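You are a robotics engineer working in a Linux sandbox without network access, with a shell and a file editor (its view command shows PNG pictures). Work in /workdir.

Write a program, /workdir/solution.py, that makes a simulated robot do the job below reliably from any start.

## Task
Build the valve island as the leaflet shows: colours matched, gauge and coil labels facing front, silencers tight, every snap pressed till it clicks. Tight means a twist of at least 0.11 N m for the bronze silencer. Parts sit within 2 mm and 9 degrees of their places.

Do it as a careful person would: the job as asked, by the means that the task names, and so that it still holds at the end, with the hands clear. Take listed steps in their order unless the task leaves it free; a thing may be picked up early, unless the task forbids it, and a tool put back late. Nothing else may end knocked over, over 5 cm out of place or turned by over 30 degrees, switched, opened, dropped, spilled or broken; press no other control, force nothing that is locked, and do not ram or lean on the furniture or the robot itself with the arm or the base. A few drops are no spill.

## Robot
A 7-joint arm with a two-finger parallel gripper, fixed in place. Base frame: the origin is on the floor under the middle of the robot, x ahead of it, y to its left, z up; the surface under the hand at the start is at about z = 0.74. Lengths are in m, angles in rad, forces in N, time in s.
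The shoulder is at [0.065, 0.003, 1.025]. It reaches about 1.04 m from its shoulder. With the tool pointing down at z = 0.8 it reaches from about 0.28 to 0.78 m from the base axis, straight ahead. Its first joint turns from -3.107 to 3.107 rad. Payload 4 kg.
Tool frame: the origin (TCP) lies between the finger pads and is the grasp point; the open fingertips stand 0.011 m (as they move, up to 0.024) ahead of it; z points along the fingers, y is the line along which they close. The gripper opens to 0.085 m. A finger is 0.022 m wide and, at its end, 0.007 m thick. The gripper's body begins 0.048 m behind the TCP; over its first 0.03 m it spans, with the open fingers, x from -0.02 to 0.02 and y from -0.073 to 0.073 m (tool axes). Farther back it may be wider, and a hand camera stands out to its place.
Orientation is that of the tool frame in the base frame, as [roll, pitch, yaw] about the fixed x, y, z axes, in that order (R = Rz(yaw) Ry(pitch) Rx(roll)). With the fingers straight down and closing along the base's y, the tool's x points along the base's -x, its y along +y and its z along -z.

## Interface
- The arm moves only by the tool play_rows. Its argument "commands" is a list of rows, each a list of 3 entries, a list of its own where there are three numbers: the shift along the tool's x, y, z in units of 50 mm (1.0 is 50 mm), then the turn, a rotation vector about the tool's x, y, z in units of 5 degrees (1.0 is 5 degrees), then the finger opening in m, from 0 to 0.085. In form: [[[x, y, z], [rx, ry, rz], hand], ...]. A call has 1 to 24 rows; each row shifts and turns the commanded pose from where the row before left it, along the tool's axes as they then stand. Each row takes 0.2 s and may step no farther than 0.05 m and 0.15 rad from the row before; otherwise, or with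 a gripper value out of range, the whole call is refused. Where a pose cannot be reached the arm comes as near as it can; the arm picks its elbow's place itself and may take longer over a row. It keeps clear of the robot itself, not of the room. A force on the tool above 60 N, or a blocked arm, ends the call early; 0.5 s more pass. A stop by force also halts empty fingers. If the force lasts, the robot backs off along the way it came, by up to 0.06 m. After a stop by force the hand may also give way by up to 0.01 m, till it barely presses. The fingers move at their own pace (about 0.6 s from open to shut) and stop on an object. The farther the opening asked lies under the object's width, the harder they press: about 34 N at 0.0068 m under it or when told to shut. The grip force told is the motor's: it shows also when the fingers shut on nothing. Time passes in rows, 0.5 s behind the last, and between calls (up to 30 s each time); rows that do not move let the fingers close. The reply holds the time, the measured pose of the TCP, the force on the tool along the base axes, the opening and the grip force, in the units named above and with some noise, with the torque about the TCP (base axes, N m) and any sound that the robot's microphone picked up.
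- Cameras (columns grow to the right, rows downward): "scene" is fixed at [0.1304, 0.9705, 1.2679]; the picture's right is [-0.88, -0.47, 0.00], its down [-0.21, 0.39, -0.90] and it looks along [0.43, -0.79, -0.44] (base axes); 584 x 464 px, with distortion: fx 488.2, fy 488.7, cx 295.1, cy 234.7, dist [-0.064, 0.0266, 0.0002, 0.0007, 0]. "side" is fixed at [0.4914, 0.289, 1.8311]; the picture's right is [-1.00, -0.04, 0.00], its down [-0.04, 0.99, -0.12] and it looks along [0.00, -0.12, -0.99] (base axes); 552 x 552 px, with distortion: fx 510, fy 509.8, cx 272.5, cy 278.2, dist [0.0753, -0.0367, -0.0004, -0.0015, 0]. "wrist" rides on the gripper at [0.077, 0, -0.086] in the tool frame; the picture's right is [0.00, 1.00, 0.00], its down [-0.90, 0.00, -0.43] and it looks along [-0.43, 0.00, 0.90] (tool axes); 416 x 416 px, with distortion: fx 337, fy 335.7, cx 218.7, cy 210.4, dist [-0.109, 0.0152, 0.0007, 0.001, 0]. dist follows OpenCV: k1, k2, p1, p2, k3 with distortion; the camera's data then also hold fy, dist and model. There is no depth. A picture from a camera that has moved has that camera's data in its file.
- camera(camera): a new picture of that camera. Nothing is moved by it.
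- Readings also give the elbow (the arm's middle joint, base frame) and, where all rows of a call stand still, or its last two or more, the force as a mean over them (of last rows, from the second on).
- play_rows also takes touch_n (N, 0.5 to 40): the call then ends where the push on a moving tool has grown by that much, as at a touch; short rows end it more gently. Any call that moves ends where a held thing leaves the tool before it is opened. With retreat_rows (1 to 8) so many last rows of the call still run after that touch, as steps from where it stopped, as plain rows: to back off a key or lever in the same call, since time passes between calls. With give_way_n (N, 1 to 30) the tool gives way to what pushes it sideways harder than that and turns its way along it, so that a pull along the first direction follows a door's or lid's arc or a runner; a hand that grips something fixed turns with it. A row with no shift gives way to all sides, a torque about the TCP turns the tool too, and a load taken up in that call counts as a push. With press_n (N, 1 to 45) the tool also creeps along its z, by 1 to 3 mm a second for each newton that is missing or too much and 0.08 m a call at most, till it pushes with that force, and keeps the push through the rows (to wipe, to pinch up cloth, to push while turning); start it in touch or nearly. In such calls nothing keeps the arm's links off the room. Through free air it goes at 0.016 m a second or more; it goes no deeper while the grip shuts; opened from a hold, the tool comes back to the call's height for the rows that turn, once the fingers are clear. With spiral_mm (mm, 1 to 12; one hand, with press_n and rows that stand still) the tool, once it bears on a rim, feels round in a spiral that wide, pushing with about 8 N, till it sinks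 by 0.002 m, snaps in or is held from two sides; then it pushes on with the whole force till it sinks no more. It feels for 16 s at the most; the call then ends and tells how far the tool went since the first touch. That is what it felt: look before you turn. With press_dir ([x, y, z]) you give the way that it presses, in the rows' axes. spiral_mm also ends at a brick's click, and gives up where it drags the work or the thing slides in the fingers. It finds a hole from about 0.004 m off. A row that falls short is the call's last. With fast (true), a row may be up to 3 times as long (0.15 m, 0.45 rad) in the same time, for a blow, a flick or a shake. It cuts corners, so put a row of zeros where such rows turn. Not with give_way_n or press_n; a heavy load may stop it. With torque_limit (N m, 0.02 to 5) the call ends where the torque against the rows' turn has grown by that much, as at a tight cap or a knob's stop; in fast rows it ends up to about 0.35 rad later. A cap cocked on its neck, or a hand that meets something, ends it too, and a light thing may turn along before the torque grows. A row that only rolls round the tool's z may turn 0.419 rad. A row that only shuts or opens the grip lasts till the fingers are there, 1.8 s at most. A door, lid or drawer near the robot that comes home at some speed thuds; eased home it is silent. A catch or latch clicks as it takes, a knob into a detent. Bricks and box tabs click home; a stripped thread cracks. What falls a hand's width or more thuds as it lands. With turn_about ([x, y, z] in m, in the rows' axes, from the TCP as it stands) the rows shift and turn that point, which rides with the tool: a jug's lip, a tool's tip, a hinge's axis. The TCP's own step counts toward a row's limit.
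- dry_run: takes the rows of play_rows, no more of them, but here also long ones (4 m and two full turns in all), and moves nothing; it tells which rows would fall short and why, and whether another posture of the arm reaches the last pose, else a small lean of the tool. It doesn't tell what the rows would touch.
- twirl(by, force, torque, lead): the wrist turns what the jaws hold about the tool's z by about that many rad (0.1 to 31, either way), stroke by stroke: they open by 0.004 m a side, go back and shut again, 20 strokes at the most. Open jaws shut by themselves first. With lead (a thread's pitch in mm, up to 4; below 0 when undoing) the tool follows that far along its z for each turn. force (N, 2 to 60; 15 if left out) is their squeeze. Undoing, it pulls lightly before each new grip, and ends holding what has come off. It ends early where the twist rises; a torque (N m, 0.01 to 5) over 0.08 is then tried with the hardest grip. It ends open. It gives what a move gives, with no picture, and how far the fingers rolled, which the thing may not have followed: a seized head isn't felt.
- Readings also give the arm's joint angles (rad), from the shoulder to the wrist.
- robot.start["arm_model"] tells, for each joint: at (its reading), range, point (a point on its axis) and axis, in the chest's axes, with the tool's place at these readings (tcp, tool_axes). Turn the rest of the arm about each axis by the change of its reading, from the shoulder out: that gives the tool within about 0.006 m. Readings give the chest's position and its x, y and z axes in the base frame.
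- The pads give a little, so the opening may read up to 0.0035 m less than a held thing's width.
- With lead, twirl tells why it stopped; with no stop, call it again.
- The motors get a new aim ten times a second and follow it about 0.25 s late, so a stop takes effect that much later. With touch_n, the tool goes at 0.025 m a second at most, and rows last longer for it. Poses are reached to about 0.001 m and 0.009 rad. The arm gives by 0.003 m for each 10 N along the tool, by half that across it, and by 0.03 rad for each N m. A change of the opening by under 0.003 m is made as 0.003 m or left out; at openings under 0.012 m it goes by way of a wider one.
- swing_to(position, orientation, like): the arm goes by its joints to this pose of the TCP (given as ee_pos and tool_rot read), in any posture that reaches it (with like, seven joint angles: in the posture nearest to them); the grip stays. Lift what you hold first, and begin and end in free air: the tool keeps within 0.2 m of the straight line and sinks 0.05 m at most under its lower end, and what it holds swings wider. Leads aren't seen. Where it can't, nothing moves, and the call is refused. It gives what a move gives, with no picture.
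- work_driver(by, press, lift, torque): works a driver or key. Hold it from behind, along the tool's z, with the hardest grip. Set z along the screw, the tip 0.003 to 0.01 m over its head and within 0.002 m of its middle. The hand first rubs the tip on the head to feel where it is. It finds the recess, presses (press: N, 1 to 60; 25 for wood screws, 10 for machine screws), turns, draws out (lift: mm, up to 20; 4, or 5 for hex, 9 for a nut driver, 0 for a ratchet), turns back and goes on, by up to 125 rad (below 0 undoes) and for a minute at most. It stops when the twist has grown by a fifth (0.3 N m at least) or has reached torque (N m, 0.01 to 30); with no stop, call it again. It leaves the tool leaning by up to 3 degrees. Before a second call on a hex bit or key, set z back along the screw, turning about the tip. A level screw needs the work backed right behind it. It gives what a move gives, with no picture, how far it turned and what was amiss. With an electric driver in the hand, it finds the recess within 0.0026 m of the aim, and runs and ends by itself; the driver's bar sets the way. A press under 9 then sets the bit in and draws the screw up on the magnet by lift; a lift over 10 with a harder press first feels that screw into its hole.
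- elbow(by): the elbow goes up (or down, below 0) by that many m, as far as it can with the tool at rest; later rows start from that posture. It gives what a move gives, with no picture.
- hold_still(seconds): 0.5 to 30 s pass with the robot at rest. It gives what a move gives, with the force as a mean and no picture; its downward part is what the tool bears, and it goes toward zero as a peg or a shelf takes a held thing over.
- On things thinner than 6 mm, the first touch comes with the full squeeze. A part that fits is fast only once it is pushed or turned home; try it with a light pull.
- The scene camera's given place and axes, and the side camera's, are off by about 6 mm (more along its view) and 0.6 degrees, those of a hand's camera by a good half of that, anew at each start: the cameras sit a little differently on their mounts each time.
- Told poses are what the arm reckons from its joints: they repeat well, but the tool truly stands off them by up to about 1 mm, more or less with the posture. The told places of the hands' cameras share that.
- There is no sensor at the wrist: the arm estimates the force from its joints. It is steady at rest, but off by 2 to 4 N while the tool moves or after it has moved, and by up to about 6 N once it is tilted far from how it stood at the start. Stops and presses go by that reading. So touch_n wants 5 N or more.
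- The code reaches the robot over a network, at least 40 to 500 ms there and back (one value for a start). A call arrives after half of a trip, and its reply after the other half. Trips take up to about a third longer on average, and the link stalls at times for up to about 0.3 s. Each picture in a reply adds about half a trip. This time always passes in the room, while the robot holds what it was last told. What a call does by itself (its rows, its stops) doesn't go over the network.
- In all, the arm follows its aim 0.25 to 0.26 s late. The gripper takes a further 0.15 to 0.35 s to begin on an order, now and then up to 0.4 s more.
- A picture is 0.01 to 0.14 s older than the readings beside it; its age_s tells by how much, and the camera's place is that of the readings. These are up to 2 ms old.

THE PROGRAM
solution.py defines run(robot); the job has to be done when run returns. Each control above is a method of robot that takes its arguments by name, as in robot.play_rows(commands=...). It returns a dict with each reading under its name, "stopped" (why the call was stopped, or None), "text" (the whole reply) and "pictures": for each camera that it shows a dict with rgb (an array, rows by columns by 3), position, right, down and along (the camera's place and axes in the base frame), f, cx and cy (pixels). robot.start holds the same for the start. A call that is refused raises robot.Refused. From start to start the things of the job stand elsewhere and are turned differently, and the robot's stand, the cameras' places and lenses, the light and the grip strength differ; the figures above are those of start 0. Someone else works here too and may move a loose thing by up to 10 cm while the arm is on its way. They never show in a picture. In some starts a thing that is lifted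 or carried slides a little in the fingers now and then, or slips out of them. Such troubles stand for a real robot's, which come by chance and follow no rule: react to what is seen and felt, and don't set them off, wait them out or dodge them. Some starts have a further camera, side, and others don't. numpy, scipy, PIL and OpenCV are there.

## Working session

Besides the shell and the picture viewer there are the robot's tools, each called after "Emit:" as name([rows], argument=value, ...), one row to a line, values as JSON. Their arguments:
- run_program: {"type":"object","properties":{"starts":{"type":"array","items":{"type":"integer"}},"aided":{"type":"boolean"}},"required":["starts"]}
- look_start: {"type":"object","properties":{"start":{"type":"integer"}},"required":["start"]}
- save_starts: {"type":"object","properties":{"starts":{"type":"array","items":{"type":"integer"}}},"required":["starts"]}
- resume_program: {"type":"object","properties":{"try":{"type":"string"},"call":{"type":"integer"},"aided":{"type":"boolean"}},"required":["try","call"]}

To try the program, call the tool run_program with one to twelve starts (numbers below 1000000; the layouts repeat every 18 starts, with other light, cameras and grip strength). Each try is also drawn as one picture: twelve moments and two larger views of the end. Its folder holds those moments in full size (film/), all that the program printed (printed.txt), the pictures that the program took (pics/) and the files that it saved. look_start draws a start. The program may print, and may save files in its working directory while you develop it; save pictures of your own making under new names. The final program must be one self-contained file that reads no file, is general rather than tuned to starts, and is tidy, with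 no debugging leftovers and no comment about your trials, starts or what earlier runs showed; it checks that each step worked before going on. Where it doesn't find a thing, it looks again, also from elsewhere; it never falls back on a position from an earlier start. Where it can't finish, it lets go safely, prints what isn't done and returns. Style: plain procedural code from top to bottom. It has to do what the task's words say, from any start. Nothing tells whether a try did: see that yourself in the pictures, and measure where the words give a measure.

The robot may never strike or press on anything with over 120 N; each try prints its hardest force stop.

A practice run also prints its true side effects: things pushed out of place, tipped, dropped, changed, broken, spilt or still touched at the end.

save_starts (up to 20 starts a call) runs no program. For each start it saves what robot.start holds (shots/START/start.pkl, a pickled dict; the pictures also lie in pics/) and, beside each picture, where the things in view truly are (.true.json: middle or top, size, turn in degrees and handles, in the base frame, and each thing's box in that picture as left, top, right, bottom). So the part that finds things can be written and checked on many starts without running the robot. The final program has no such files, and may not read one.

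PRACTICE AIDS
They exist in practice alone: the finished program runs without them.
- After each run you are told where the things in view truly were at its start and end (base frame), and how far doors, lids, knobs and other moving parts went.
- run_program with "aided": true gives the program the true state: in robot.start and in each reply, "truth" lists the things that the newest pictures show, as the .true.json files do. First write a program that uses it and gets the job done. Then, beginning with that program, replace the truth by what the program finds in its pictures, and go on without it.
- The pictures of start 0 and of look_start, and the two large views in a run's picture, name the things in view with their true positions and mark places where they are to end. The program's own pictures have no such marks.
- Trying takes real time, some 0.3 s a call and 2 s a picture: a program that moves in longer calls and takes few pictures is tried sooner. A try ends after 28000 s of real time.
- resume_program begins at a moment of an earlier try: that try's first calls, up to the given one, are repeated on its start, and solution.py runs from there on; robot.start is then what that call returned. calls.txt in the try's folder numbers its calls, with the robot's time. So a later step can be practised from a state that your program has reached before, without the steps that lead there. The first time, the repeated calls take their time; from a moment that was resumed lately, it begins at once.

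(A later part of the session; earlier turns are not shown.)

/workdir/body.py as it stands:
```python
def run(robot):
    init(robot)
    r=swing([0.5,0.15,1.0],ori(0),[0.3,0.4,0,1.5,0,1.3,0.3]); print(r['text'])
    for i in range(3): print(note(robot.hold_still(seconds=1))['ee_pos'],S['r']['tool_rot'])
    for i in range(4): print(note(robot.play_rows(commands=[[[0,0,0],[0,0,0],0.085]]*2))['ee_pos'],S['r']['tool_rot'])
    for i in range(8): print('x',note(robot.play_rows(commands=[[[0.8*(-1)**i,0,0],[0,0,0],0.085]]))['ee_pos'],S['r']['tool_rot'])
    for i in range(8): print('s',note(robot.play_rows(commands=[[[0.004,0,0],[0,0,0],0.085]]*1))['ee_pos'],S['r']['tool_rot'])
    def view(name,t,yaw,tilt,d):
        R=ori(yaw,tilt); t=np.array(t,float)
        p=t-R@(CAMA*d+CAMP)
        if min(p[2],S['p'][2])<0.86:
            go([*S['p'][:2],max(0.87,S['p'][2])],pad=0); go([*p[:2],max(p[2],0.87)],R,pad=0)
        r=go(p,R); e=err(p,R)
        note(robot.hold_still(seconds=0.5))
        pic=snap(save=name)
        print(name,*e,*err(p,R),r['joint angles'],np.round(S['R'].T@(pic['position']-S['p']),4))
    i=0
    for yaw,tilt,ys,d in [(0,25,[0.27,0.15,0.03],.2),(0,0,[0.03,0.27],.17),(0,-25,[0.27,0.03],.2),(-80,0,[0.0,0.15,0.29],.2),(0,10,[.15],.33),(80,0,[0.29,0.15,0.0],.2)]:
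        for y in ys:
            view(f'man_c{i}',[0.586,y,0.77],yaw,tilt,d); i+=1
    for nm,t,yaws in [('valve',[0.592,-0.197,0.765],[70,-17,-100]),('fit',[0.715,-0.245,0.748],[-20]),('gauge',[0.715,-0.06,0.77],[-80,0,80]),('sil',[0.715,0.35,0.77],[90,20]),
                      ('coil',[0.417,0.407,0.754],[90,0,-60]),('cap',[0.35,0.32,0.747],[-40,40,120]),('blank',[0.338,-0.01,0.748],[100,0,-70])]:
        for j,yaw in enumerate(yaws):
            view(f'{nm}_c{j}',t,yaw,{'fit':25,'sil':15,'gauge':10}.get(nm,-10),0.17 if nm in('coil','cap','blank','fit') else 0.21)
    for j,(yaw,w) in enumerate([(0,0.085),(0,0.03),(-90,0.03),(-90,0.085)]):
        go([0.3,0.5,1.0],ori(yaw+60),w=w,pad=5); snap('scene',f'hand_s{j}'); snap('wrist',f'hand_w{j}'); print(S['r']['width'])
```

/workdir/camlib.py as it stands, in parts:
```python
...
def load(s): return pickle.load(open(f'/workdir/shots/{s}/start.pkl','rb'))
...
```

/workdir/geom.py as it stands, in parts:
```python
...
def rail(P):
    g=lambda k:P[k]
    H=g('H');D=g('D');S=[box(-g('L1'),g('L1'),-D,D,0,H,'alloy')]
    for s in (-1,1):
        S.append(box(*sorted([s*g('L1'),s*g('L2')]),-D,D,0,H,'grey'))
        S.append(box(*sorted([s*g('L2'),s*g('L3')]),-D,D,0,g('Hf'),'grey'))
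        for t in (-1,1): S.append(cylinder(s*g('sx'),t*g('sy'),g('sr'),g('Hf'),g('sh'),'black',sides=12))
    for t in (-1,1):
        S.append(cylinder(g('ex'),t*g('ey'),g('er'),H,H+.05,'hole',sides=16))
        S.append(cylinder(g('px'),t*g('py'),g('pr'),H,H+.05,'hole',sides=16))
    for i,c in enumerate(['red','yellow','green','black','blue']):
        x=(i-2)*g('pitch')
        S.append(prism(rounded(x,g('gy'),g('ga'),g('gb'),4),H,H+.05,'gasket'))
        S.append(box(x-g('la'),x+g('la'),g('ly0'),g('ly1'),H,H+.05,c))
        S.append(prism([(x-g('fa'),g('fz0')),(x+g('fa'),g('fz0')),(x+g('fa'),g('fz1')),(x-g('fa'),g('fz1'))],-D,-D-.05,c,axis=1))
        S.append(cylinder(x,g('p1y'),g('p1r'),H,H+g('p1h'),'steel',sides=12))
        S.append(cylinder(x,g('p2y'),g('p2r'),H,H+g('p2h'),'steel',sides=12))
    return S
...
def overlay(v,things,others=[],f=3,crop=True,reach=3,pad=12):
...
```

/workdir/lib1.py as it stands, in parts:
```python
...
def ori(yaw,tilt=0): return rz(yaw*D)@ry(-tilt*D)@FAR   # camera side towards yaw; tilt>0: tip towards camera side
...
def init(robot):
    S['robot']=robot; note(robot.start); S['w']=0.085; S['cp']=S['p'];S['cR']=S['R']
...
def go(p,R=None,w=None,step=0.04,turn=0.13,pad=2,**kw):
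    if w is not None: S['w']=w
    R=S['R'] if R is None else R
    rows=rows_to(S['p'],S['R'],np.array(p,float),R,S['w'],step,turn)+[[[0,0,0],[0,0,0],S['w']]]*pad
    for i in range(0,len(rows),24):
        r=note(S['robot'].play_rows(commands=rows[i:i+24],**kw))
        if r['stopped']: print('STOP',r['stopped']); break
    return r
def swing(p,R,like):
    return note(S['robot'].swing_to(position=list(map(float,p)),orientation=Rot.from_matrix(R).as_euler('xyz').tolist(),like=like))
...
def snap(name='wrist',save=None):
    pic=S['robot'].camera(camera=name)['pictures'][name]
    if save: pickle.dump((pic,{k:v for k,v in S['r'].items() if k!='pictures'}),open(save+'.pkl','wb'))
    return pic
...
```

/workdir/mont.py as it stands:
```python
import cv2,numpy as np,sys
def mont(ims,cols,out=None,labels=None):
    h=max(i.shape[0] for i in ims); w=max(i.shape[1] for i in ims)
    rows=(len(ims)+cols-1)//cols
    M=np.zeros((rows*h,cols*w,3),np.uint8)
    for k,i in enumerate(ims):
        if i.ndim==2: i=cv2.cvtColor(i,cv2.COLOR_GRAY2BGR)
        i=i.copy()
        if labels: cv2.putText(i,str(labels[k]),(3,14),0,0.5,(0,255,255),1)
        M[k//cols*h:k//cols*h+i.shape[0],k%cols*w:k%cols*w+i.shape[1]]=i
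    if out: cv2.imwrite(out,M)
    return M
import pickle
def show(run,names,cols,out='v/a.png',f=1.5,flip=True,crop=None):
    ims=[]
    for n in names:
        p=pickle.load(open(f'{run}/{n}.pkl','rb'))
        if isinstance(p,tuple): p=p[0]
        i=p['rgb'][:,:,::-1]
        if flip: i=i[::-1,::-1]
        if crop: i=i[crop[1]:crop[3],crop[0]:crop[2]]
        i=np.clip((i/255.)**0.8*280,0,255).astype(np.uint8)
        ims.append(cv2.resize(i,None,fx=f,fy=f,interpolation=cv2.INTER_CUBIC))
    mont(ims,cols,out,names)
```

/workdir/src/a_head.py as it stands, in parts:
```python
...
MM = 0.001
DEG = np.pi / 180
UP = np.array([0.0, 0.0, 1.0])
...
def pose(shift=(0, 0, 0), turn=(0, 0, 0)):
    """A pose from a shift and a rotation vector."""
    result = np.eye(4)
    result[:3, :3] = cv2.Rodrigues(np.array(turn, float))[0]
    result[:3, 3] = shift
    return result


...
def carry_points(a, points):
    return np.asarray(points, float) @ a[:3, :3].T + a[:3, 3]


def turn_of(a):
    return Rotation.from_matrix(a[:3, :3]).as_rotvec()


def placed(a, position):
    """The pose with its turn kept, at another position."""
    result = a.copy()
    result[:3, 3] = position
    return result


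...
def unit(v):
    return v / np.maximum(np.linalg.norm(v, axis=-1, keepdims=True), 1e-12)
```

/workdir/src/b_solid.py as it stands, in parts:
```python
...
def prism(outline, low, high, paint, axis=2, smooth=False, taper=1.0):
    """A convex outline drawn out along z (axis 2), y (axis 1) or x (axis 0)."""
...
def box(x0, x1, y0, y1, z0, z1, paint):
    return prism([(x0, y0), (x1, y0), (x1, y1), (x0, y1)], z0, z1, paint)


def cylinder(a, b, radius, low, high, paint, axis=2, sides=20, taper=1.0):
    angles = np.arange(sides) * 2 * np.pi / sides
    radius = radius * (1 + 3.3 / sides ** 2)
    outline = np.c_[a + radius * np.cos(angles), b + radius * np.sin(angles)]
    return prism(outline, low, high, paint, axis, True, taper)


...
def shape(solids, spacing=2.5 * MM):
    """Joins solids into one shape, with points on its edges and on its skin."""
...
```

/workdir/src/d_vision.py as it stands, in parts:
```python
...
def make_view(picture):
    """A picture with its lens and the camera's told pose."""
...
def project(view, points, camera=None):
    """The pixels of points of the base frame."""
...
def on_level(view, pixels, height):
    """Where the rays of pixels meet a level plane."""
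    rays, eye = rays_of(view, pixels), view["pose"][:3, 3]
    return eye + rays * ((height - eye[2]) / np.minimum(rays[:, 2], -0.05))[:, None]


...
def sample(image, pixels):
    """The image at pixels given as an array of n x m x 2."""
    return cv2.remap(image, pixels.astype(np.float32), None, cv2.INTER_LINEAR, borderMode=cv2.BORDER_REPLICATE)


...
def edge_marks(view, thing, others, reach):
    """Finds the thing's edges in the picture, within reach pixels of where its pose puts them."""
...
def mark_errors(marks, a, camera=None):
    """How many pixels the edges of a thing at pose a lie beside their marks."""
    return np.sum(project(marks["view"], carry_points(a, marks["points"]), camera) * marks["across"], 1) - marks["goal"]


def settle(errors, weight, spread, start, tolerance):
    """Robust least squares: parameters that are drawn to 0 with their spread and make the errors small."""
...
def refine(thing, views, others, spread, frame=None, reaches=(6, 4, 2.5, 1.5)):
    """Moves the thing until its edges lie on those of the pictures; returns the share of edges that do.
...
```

View /workdir/v/a.png

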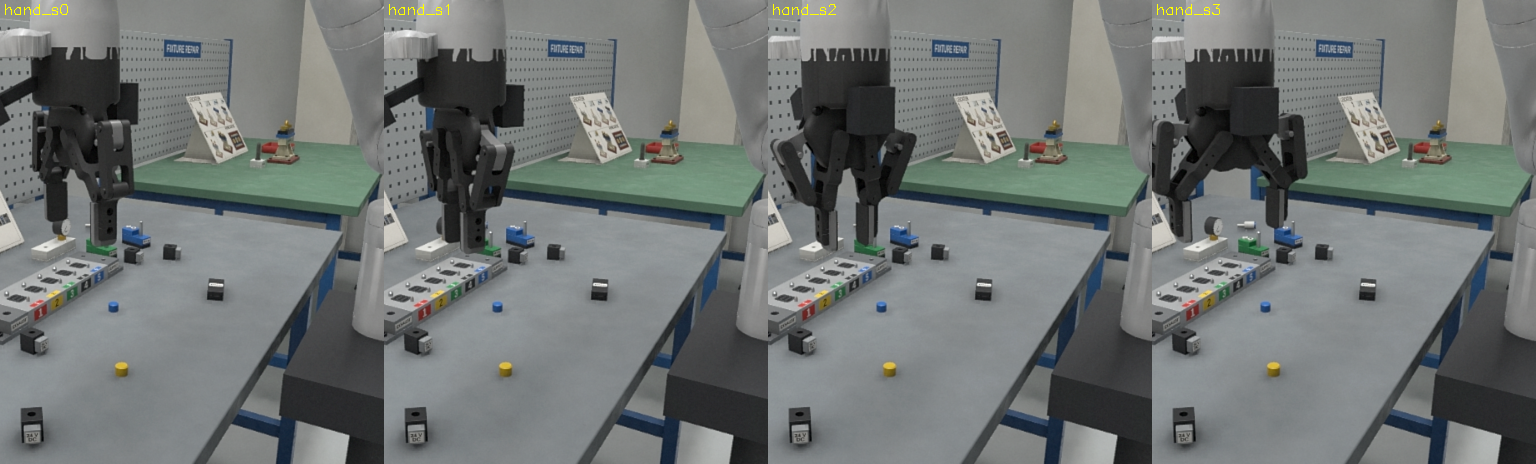

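```bash
cd /workdir; export OPENBLAS_NUM_THREADS=1; sed -i "s/t\*g('ey')/g('ey%d'%(t>0))/; s/t\*g('py')/g('py%d'%(t>0))/" geom.py
cat >> geom.py <<'E'
PR=dict(H=28.5,D=46,L1=124,L2=168,L3=188,Hf=7,sx=178,sy=32,sr=5.9,sh=11.5,ex=-146,ey0=-22,ey1=24,er=6.6,px=146,py0=-24,py1=22,pr=4.3,pitch=46,gy=0,ga=12.8,gb=14.8,la=15,ly0=-44.2,ly1=-34.6,fa=16.8,fz0=6,fz1=24,p1y=-22,p1r=3,p1h=7,p2y=22,p2r=4.1,p2h=5.3)
def loadv(run,n,mode='cam'):
    p,r=pickle.load(open(f'{run}/{n}.pkl','rb'))
    v=make_view(p); v['name']=n; v['r']=r
    t=np.eye(4);t[:3,:3]=Rotation.from_euler('xyz',r['tool_rot']).as_matrix();t[:3,3]=r['ee_pos'];v['tool']=t
    if mode=='tool': v['told']=v['pose']=placed(v['told'],carry_points(t,[.077,0,-.087]))
    return v
E
cat > m1.py <<'E'
from geom import *
from mont import mont
import sys
run='runs/005_start9'
for mode in ('tool','cam'):
  V=[loadv(run,f'man_c{i}',mode) for i in range(14)]
  P=dict(PR);keys=list(P)
  T0=pose([0.586,0.148,0.74],[0,0,-90*DEG])
  x=np.zeros(len(keys)+3+6); x[3:9]=[-0.0008,0.0004,-0.005,0.0096,-0.0074,-0.0043]
  def unpack(x):
    Q={k:PR[k]+x[9+i]*1000 for i,k in enumerate(keys)}
    return Q,pose([x[0],x[1],0])@T0@pose(turn=[0,0,x[2]]),pose(x[3:6],x[6:9])
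  import functools
  @functools.lru_cache(200)
  def mk(vals): return shape(rail(dict(zip(keys,vals))),4*MM)
  for reach in (8,5,3,3,2,2):
    Q,T,C=unpack(x); s=mk(tuple(Q.values()))
    for v in V: v['pose']=v['told']@C
    M=[edge_marks(v,dict(shape=s,pose=T),[],reach) for v in V]
    def err(y):
        Q,T,C=unpack(y); s2=mk(tuple(Q.values()))
        if len(s2['edge'])!=len(s['edge']): s2=s
        return np.concatenate([mark_errors({**m,'points':s2['edge'][m['index']]},T,m['view']['told']@C) for m in M])
    sp=np.r_[.01,.01,.1,[.003]*3,[.006]*3,[.003 if reach<6 else 1e-5]*len(keys)]
    x=settle(err,np.concatenate([m['weight'] for m in M]),sp,x,max(.8,reach/3))
  print(mode,reach,x[:9],np.median(np.abs(err(x))))
  Q,T,C=unpack(x);print({k:round(float(v),2) for k,v in Q.items()})
  for v in V:
    v['pose']=v['told']@C
    t=dict(shape=mk(tuple(Q.values())),pose=T); a=refine(t,[v],[],[.003]*3+[1e-5]*3,reaches=(3,2))
    print(v['name'],round(a,2),((t['pose']-T)[:3,3]*1000).round(2),end='; ')
  print()
pickle.dump((C,T),open('cal9.pkl','wb'))
E
time python3 m1.py
```

```text
tool 2 [-0.0007  0.0023  0.0005  0.0001  0.0001 -0.0068  0.0081 -0.0036 -0.0034] 0.20743016730450847
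{'H': 30.36, 'D': 45.84, 'L1': 123.55, 'L2': 167.89, 'L3': 187.88, 'Hf': 8.0, 'sx': 177.95, 'sy': 31.98, 'sr': 5.82, 'sh': 12.79, 'ex': -146.07, 'ey0': -21.91, 'ey1': 24.04, 'er': 6.63, 'px': 145.99, 'py0': -23.92, 'py1': 22.02, 'pr': 4.28, 'pitch': 46.01, 'gy': -0.05, 'ga': 12.76, 'gb': 14.77, 'la': 14.8, 'ly0': -44.05, 'ly1': -34.73, 'fa': 16.8, 'fz0': 6.0, 'fz1': 24.0, 'p1y': -22.05, 'p1r': 3.01, 'p1h': 5.06, 'p2y': 22.04, 'p2r': 4.19, 'p2h': 5.58}
man_c0 0.92 [-0.01  0.08 -0.07]; man_c1 0.9 [ 0.07 -0.02 -0.28]; man_c2 0.93 [-0.04  0.25 -0.14]; man_c3 0.85 [0.09 0.01 0.01]; man_c4 0.87 [-0.02  0.04  0.12]; man_c5 0.86 [ 0.32 -0.21  0.17]; man_c6 0.8 [ 0.31 -0.26  0.17]; man_c7 0.96 [-0.17 -0.07  0.25]; man_c8 0.96 [ 0.02 -0.02  0.21]; man_c9 0.97 [-0.05 -0.04 -0.01]; man_c10 0.89 [ 0.22  0.14 -0.39]; man_c11 0.91 [ 0.09  0.08 -0.02]; man_c12 0.95 [-0.13 -0.41  0.06]; man_c13 0.97 [ 0.   -0.17 -0.27]; 
cam 2 [ 0.0001  0.002  -0.0004  0.      0.0001 -0.0073  0.0076 -0.0031 -0.0024] 0.2612547140334982
{'H': 30.89, 'D': 45.81, 'L1': 123.44, 'L2': 167.84, 'L3': 187.85, 'Hf': 8.33, 'sx': 177.87, 'sy': 31.96, 'sr': 5.76, 'sh': 13.48, 'ex': -145.94, 'ey0': -21.86, 'ey1': 24.02, 'er': 6.6, 'px': 145.9, 'py0': -23.83, 'py1': 22.06, 'pr': 4.26, 'pitch': 45.99, 'gy': -0.05, 'ga': 12.76, 'gb': 14.77, 'la': 14.78, 'ly0': -44.02, 'ly1': -34.72, 'fa': 16.8, 'fz0': 6.0, 'fz1': 24.0, 'p1y': -22.06, 'p1r': 3.04, 'p1h': 5.03, 'p2y': 22.03, 'p2r': 4.19, 'p2h': 5.64}
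man_c0 0.92 [-0.    0.46  0.02]; man_c1 0.9 [-0.12  0.18 -0.27]; man_c2 0.93 [ 0.1   0.31 -0.02]; man_c3 0.85 [ 0.18  0.22 -0.19]; man_c4 0.87 [-0.06 -0.09  0.06]; man_c5 0.85 [ 0.18 -0.37  0.29]; man_c6 0.81 [ 0.1  -0.26  0.27]; man_c7 0.96 [-0.16 -0.36  0.13]; man_c8 0.96 [-0.12 -0.04  0.19]; man_c9 0.97 [ 0.1  -0.01 -0.17]; man_c10 0.89 [ 0.29  0.24 -0.22]; man_c11 0.92 [ 0.07 -0.01 -0.04]; man_c12 0.96 [ 0.07 -0.06  0.24]; man_c13 0.97 [-0.04 -0.22 -0.19]; 
real	0m44.520s
user	0m43.482s
sys	0m0.720s
```

```bash
cd /workdir; export OPENBLAS_NUM_THREADS=1; cat > m2.py <<'E'
from geom import *
from mont import mont
import functools
C=pose([0.0001,0.0001,-0.0068],[0.0081,-0.0036,-0.0034])
def views(a,b):
    V=[loadv('runs/004_start9',n,'cam') for n in a]+[loadv('runs/005_start9',n,'tool') for n in b]
    for v in V[:len(a)]: v['told']=placed(v['told'],v['told'][:3,3]-[.0007,.0005,0])
    return V
def measure(build,P0,V,T0,free=(1,1,0,0,0,1),others=[]):
    keys=list(P0);n=len(keys)
    x=np.zeros(6+n+3*len(V))
    @functools.lru_cache(200)
    def mk(vals): return shape(build(dict(zip(keys,vals))),2*MM)
    def unpack(x):
        return {k:P0[k]+x[6+i]*1000 for i,k in enumerate(keys)},pose(x[:3])@T0@pose(turn=x[3:6]),[pose(x[6+n+3*i:9+n+3*i])@v['told']@C for i,v in enumerate(V)]
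    for reach in (6,4,4,3,2,2):
        Q,T,Cs=unpack(x); s=mk(tuple(Q.values()))
        for v,c in zip(V,Cs): v['pose']=c
        M=[edge_marks(v,dict(shape=s,pose=T),others,reach) for v in V]
        def err(y):
            Q,T,Cs=unpack(y); s2=mk(tuple(Q.values()))
            if len(s2['edge'])!=len(s['edge']): s2=s
            return np.concatenate([mark_errors({**m,'points':s2['edge'][m['index']]},T,c) for m,c in zip(M,Cs) if m])
        sp=np.r_[np.array([.01]*3+[.1]*3)*free+1e-6,[.003 if reach<6 else 1e-5]*n,[.0003]*3*len(V)]
        x=settle(err,np.concatenate([m['weight'] for m in M if m]),sp,x,max(.8,reach/3))
    Q,T,Cs=unpack(x)
    print(build.__name__,{k:round(float(v),1) for k,v in Q.items()},T[:3,3],turn_of(T)/DEG,np.median(np.abs(err(x))).round(2))
    return [overlay(v,[dict(shape=mk(tuple(Q.values())),pose=T)],others,f=2)[::-1,::-1] for v in V]
def valve(P):
    W,L=P['W'],P['L']
    return [box(-W,W,-L,L,0,P['h0'],'black'),box(-W,W,-L,L,P['h0'],P['h1'],'blue'),box(-P['W2'],P['W2'],P['y2'],L,P['h1'],P['h2'],'blue'),
      cylinder(0,P['py'],P['pr'],P['h1'],P['ph'],'steel',sides=16),cylinder(0,P['a'],P['r'],P['h2'],P['h3'],'white',sides=16),cylinder(0,P['b'],P['r'],P['h2'],P['h3'],'white',sides=16)]
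def coil(P):
    return [box(-P['W'],P['W'],-P['L'],P['L'],0,P['h'],'black'),box(-P['w'],P['w'],P['y'],-P['L'],P['z0'],P['z1'],'grey'),cylinder(0,P['hy'],P['r'],P['h'],P['h']+.05,'hole',sides=16)]
def cap(P): return [cylinder(0,0,P['r'],0,P['h'],'yellow')]
def blank(P): return [box(-P['W'],P['W'],-P['L'],P['L'],0,P['h'],'black'),box(-P['w'],P['w'],P['y0'],P['y1'],P['h'],P['h']+.05,'white')]
def sil(P):
    S=[box(-P['W'],P['W'],-P['L'],P['L'],0,P['H'],'white')]
    for s in (-1,1):
        S+=[prism([(s*P['x']+P['R']*np.cos(k*60*DEG),P['R']*np.sin(k*60*DEG)) for k in range(6)],P['H'],P['h1'],'brass'),cylinder(s*P['x'],0,P['r'],P['h1'],P['h2'],'bronze')]
    return S
def gauge(P):
    return [box(-P['W'],P['W'],-P['L'],P['L'],0,P['H'],'white'),cylinder(P['hx'],0,P['hr'],P['H'],P['H']+.05,'hole'),box(P['x']-P['b'],P['x']+P['b'],-P['b'],P['b'],P['H'],P['z']-17,'brass'),
      cylinder(P['x'],P['z'],P['r'],P['y0'],P['y1'],'black',axis=1,sides=28),cylinder(P['x'],P['z'],P['r2'],P['y0'],P['y0']-.05,'white',axis=1,sides=28)]
def fit(P): return [cylinder(0,0,P['r0'],P['z0'],0,'white'),cylinder(0,0,P['r1'],0,P['z1'],'white'),cylinder(0,0,P['r2'],P['z1'],P['z2'],'blue')]
Z=lambda x,y,yaw:pose([x,y,.74],[0,0,yaw*DEG])
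if __name__=='__main__':
  I=[]
  I+=measure(valve,dict(W=14,L=32,h0=8,h1=22,W2=14,y2=0,h2=34,py=-15,pr=4.2,ph=59,a=8,b=23,r=6,h3=36),views(['valve3','valve4'],['valve_c0','valve_c1','valve_c2']),Z(.592,-.197,-107))
  I+=measure(coil,dict(W=12,L=13,h=28,w=9,y=-23,z0=5,z1=23,hy=0,r=5),views(['coil0','coil1','coil2'],[]),Z(.417,.407,-114)@pose([0,.005,0]))
  I+=measure(cap,dict(r=8.5,h=13.5),views([],['cap_c0','cap_c1','cap_c2']),Z(.35,.32,0))
  I+=measure(blank,dict(W=14,L=32,h=17,w=13,y0=-6,y1=6),views(['blank0'],['blank_c0','blank_c1','blank_c2']),Z(.338,-.01,-162))
  I+=measure(sil,dict(W=54,L=18,H=24,x=30,R=11.5,h1=31,r=9,h2=65),views(['sil0'],['sil_c0','sil_c1']),Z(.715,.35,-90))
  I+=measure(gauge,dict(W=54,L=18,H=24,hx=-30,hr=4.3,x=30,b=6,z=55,r=20,y0=-12,y1=12,r2=18.5),views(['gauge0','gauge1'],['gauge_c0','gauge_c1','gauge_c2']),Z(.715,-.05,-90))
  V=views(['fit0','fit1'],['fit_c0'])
  a=on_level({**V[1],'pose':V[1]['told']@C},[[415-90-(1120-1056)/1.6,415-100-(814-704)/1.6],[415-90-(1170-1056)/1.6,415-100-(814-704)/1.6]],.749);print(a)
  d=unit(a[1]-a[0]);T=np.eye(4);T[:3,:3]=np.array([np.cross(UP,d),UP,d]).T;T[:3,3]=a[1]
  I+=measure(fit,dict(r0=4,z0=-17,r1=9,z1=23,r2=8,z2=26),V,T,(1,1,1,1,1,0))
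  mont([cv2.resize(i,None,fx=250/max(i.shape),fy=250/max(i.shape),interpolation=cv2.INTER_AREA if max(i.shape)>250 else cv2.INTER_LINEAR) for i in I],7,'v/a.png')
E
time python3 m2.py
```

```text
valve {'W': 13.7, 'L': 31.8, 'h0': 8.5, 'h1': 23.5, 'W2': 13.9, 'y2': 0.1, 'h2': 35.6, 'py': -14.2, 'pr': 3.0, 'ph': 59.0, 'a': 8.5, 'b': 23.5, 'r': 6.0, 'h3': 38.9} [ 0.5917 -0.1969  0.74  ] [  -0.       -0.     -106.5706] 0.15
coil {'W': 11.9, 'L': 12.8, 'h': 28.0, 'w': 9.0, 'y': -22.8, 'z0': 1.1, 'z1': 23.0, 'hy': -0.2, 'r': 4.9} [0.4216 0.4047 0.74  ] [  -0.       -0.     -114.0257] 0.24
cap {'r': 8.4, 'h': 11.9} [0.3503 0.3208 0.74  ] [-0.      0.      1.4279] 0.24
blank {'W': 14.1, 'L': 31.7, 'h': 17.0, 'w': 12.2, 'y0': -6.2, 'y1': 6.2} [ 0.3379 -0.0103  0.74  ] [  -0.        0.     -162.4288] 0.23
sil {'W': 55.0, 'L': 20.1, 'H': 24.2, 'x': 29.9, 'R': 10.2, 'h1': 33.2, 'r': 9.8, 'h2': 66.2} [0.7155 0.35   0.74  ] [  0.       0.     -90.0012] 0.44
gauge {'W': 54.8, 'L': 20.0, 'H': 24.8, 'hx': -30.0, 'hr': 4.7, 'x': 30.0, 'b': 7.5, 'z': 55.7, 'r': 19.6, 'y0': -11.7, 'y1': 11.8, 'r2': 18.0} [ 0.7152 -0.0503  0.74  ] [  0.       0.     -90.0598] 0.14
[[ 0.7609 -0.2509  0.749 ]
 [ 0.7457 -0.2597  0.749 ]]
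fit {'r0': 3.7, 'z0': -16.9, 'r1': 9.2, 'z1': 23.9, 'r2': 8.6, 'z2': 27.6} [ 0.744  -0.2577  0.7514] [ 81.8663 -45.1841 -44.9325] 0.16
real	0m12.969s
user	0m11.722s
sys	0m0.467s
```

View /workdir/v/a.png

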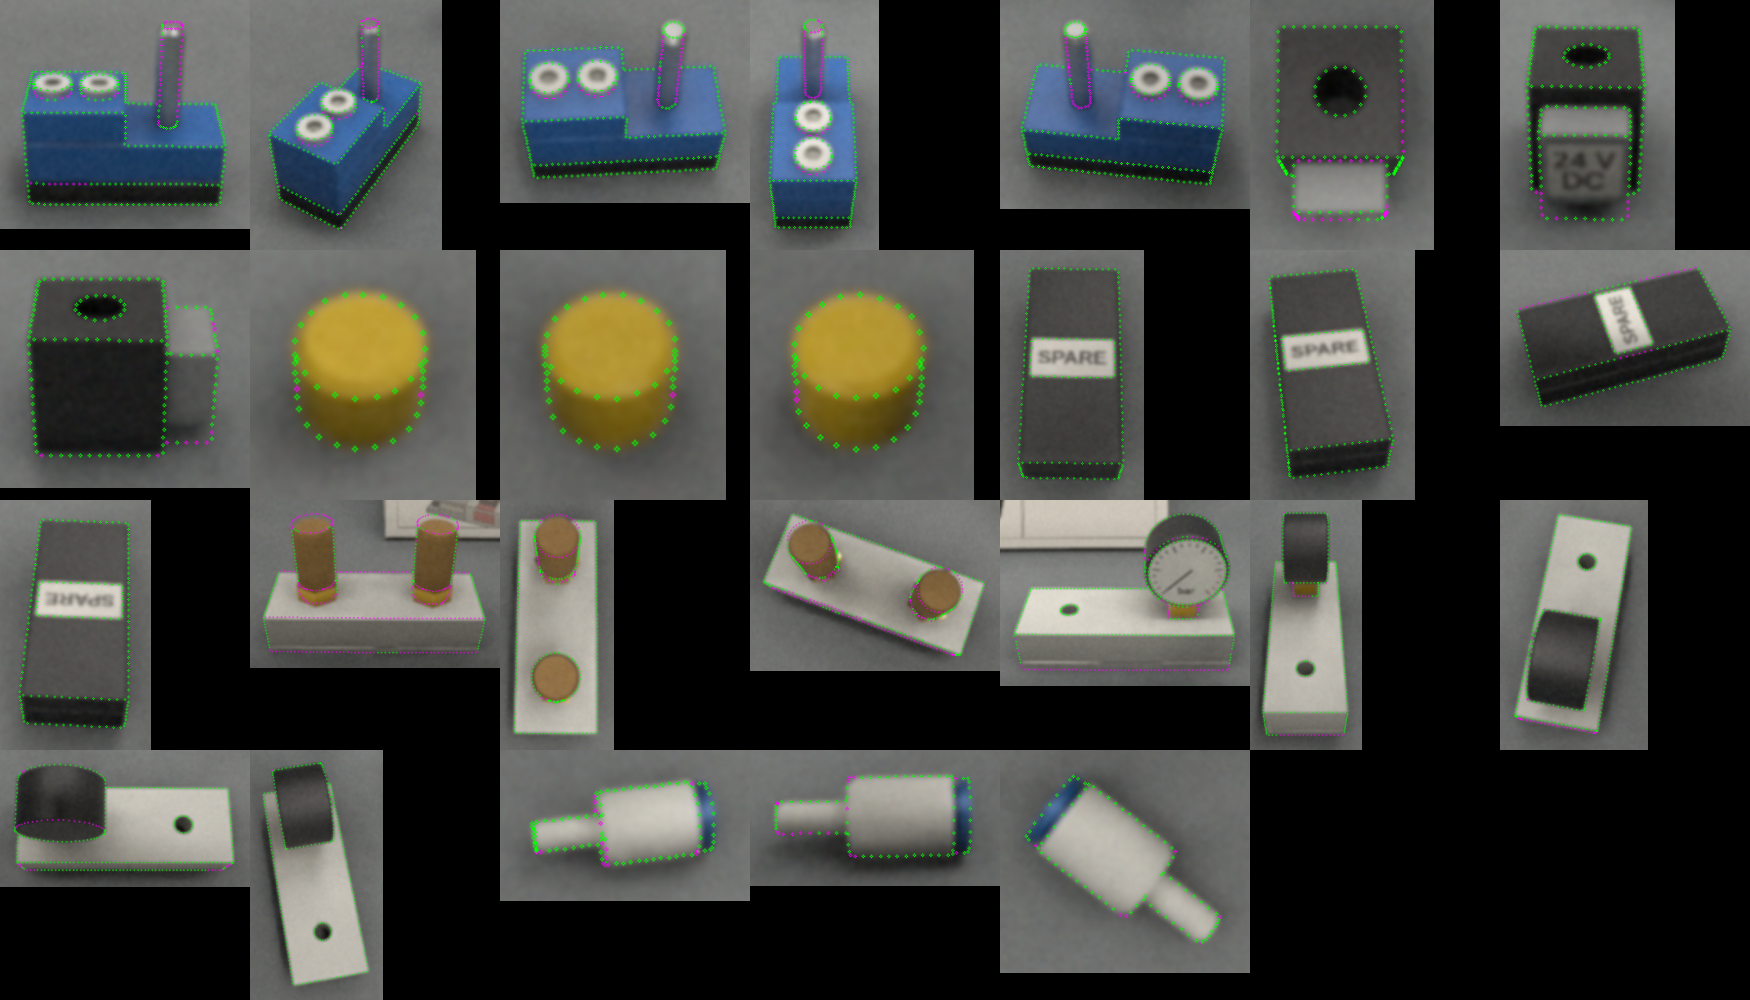

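```bash
cd /workdir; cat > body.py <<'E'
def run(robot):
    init(robot)
    c=robot.start['pictures']['scene']; eye=np.array(c['position'])
    p=eye+np.array(c['along'])*0.46+[0,0,0.06]
    a=np.degrees(np.arctan2(p[1]-eye[1],p[0]-eye[0])); print(p,a)
    swing(p+[0,-0.1,0],ori(a+90),[1.0,0.4,0,1.5,0,1.3,0.0])
    for j,(yaw,w) in enumerate([(90,0.085),(90,0.028),(0,0.028),(0,0.085),(0,0.05)]):
        go(p,ori(a+yaw),w=w,pad=6); snap('scene',f'hand_s{j}'); print(S['r']['width'],S['p'])
    for j,w in enumerate([0.085,0.064,0.04,0.028,0.017,0.0]):
        go([0.42,0.2,0.9],ori(0),w=w,pad=6); snap('wrist',f'hand_w{j}'); print(S['r']['width'])
E
cat lib1.py body.py > solution.py
```

```text
(no output)
```

Emit:
run_program(starts=[9])

```text
start 9: the program ran to its end; ended at 39 s after 23 calls; force stops 0; side effects: none; picture: runs/006_start9/film.png
truly, at the start (base frame, m): black solenoid coil middle [0.417, 0.407, 0.754], turned -114.0 degrees; black solenoid coil middle [0.488, 0.326, 0.754], turned -96.0 degrees; black solenoid coil middle [0.541, -0.088, 0.754], turned -88.0 degrees; black solenoid coil middle [0.483, -0.15, 0.754], turned -76.0 degrees; red clamp valve middle [0.59, 0.438, 0.769], turned -84.0 degrees; red coil cap middle [0.748, 0.209, 0.747], turned -34.0 degrees; yellow clamp valve middle [0.588, 0.386, 0.769], turned -80.0 degrees; yellow coil cap middle [0.35, 0.32, 0.747], turned 32.0 degrees; green clamp valve middle [0.617, -0.085, 0.769], turned -101.0 degrees; green coil cap middle [0.662, 0.286, 0.747], turned 120.0 degrees; blue clamp valve middle [0.592, -0.197, 0.769], turned -107.0 degrees; blue coil cap middle [0.46, 0.146, 0.747], turned -71.0 degrees; black blanking plate middle [0.338, -0.01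, 0.748], turned -162.0 degrees; bronze silencer middle [0.715, 0.38, 0.78], turned -90.0 degrees; bronze silencer middle [0.715, 0.32, 0.78], turned -90.0 degrees; pressure gauge middle [0.715, -0.08, 0.781], turned -90.0 degrees
truly, at the end (base frame, m): black solenoid coil middle [0.417, 0.407, 0.754], turned -114.0 degrees; black solenoid coil middle [0.488, 0.326, 0.754], turned -96.0 degrees; black solenoid coil middle [0.541, -0.088, 0.754], turned -88.0 degrees; black solenoid coil middle [0.483, -0.15, 0.754], turned -76.0 degrees; red clamp valve middle [0.59, 0.438, 0.769], turned -84.0 degrees; red coil cap middle [0.748, 0.209, 0.747], turned -34.0 degrees; yellow clamp valve middle [0.588, 0.386, 0.769], turned -80.0 degrees; yellow coil cap middle [0.35, 0.32, 0.747], turned 32.0 degrees; green clamp valve middle [0.617, -0.085, 0.769], turned -101.0 degrees; green coil cap middle [0.662, 0.286, 0.747], turned 120.0 degrees; blue clamp valve middle [0.592, -0.197, 0.769], turned -107.0 degrees; blue coil cap middle [0.46, 0.146, 0.747], turned -71.0 degrees; black blanking plate middle [0.338, -0.01, 0.748], turned -162.0 degrees; bronze silencer middle [0.715, 0.38, 0.78], turned -90.0 degrees; bronze silencer middle [0.715, 0.32, 0.78], turned -90.0 degrees; pressure gauge middle [0.715, -0.08, 0.781], turned -90.0 degrees
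[0.252874 0.541206 1.06431 ] -59.161173301049985
0.0851 [0.2529 0.541  1.0644]
0.0275 [0.253  0.5412 1.0644]
0.0275 [0.2531 0.5412 1.0646]
0.0851 [0.253  0.5412 1.0639]
0.0504 [0.253  0.5412 1.0639]
0.0851
0.0645
0.0405
0.0284
0.0172
0.0
```

```bash
cd /workdir; cat > m3.py <<'E'
from geom import *
from mont import mont
I=[]
for j,ax in [(0,0),(1,0),(2,1),(3,1)]:
    v=loadv('runs/006_start9',f'hand_s{j}')
    a,z=np.meshgrid(np.arange(-130,130,.5) if ax==0 else np.arange(-90,90,.5),np.arange(-190,40,.5))
    P=np.zeros(a.shape+(3,));P[...,ax]=a*MM;P[...,2]=z*MM
    im=sample(v['rgb'],project(v,carry_points(v['tool'],P)))[:,:,::-1]
    im=np.clip((im/255)**.6*300,0,255).astype(np.uint8).copy()
    c=im.shape[1]//2
    for k in range(-120,130,20):
        cv2.line(im,(c+2*k,0),(c+2*k,460),(0,200,255) if k==0 else (0,140,0),1)
    for k in range(-180,40,20):
        cv2.line(im,(0,380+2*k),(520,380+2*k),(0,200,255) if k==0 else (0,140,0),1);cv2.putText(im,str(k),(0,378+2*k),0,.35,(0,0,255))
    I.append(im)
cv2.imwrite('v/a.png',np.hstack(I))
E
python3 m3.py; python3 -c "
from mont import *
show('runs/006_start9',[f'hand_w{j}' for j in range(6)],3,'v/b.png',f=1.3,flip=False,crop=(0,200,416,416))
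"
```

```text
(no output)
```

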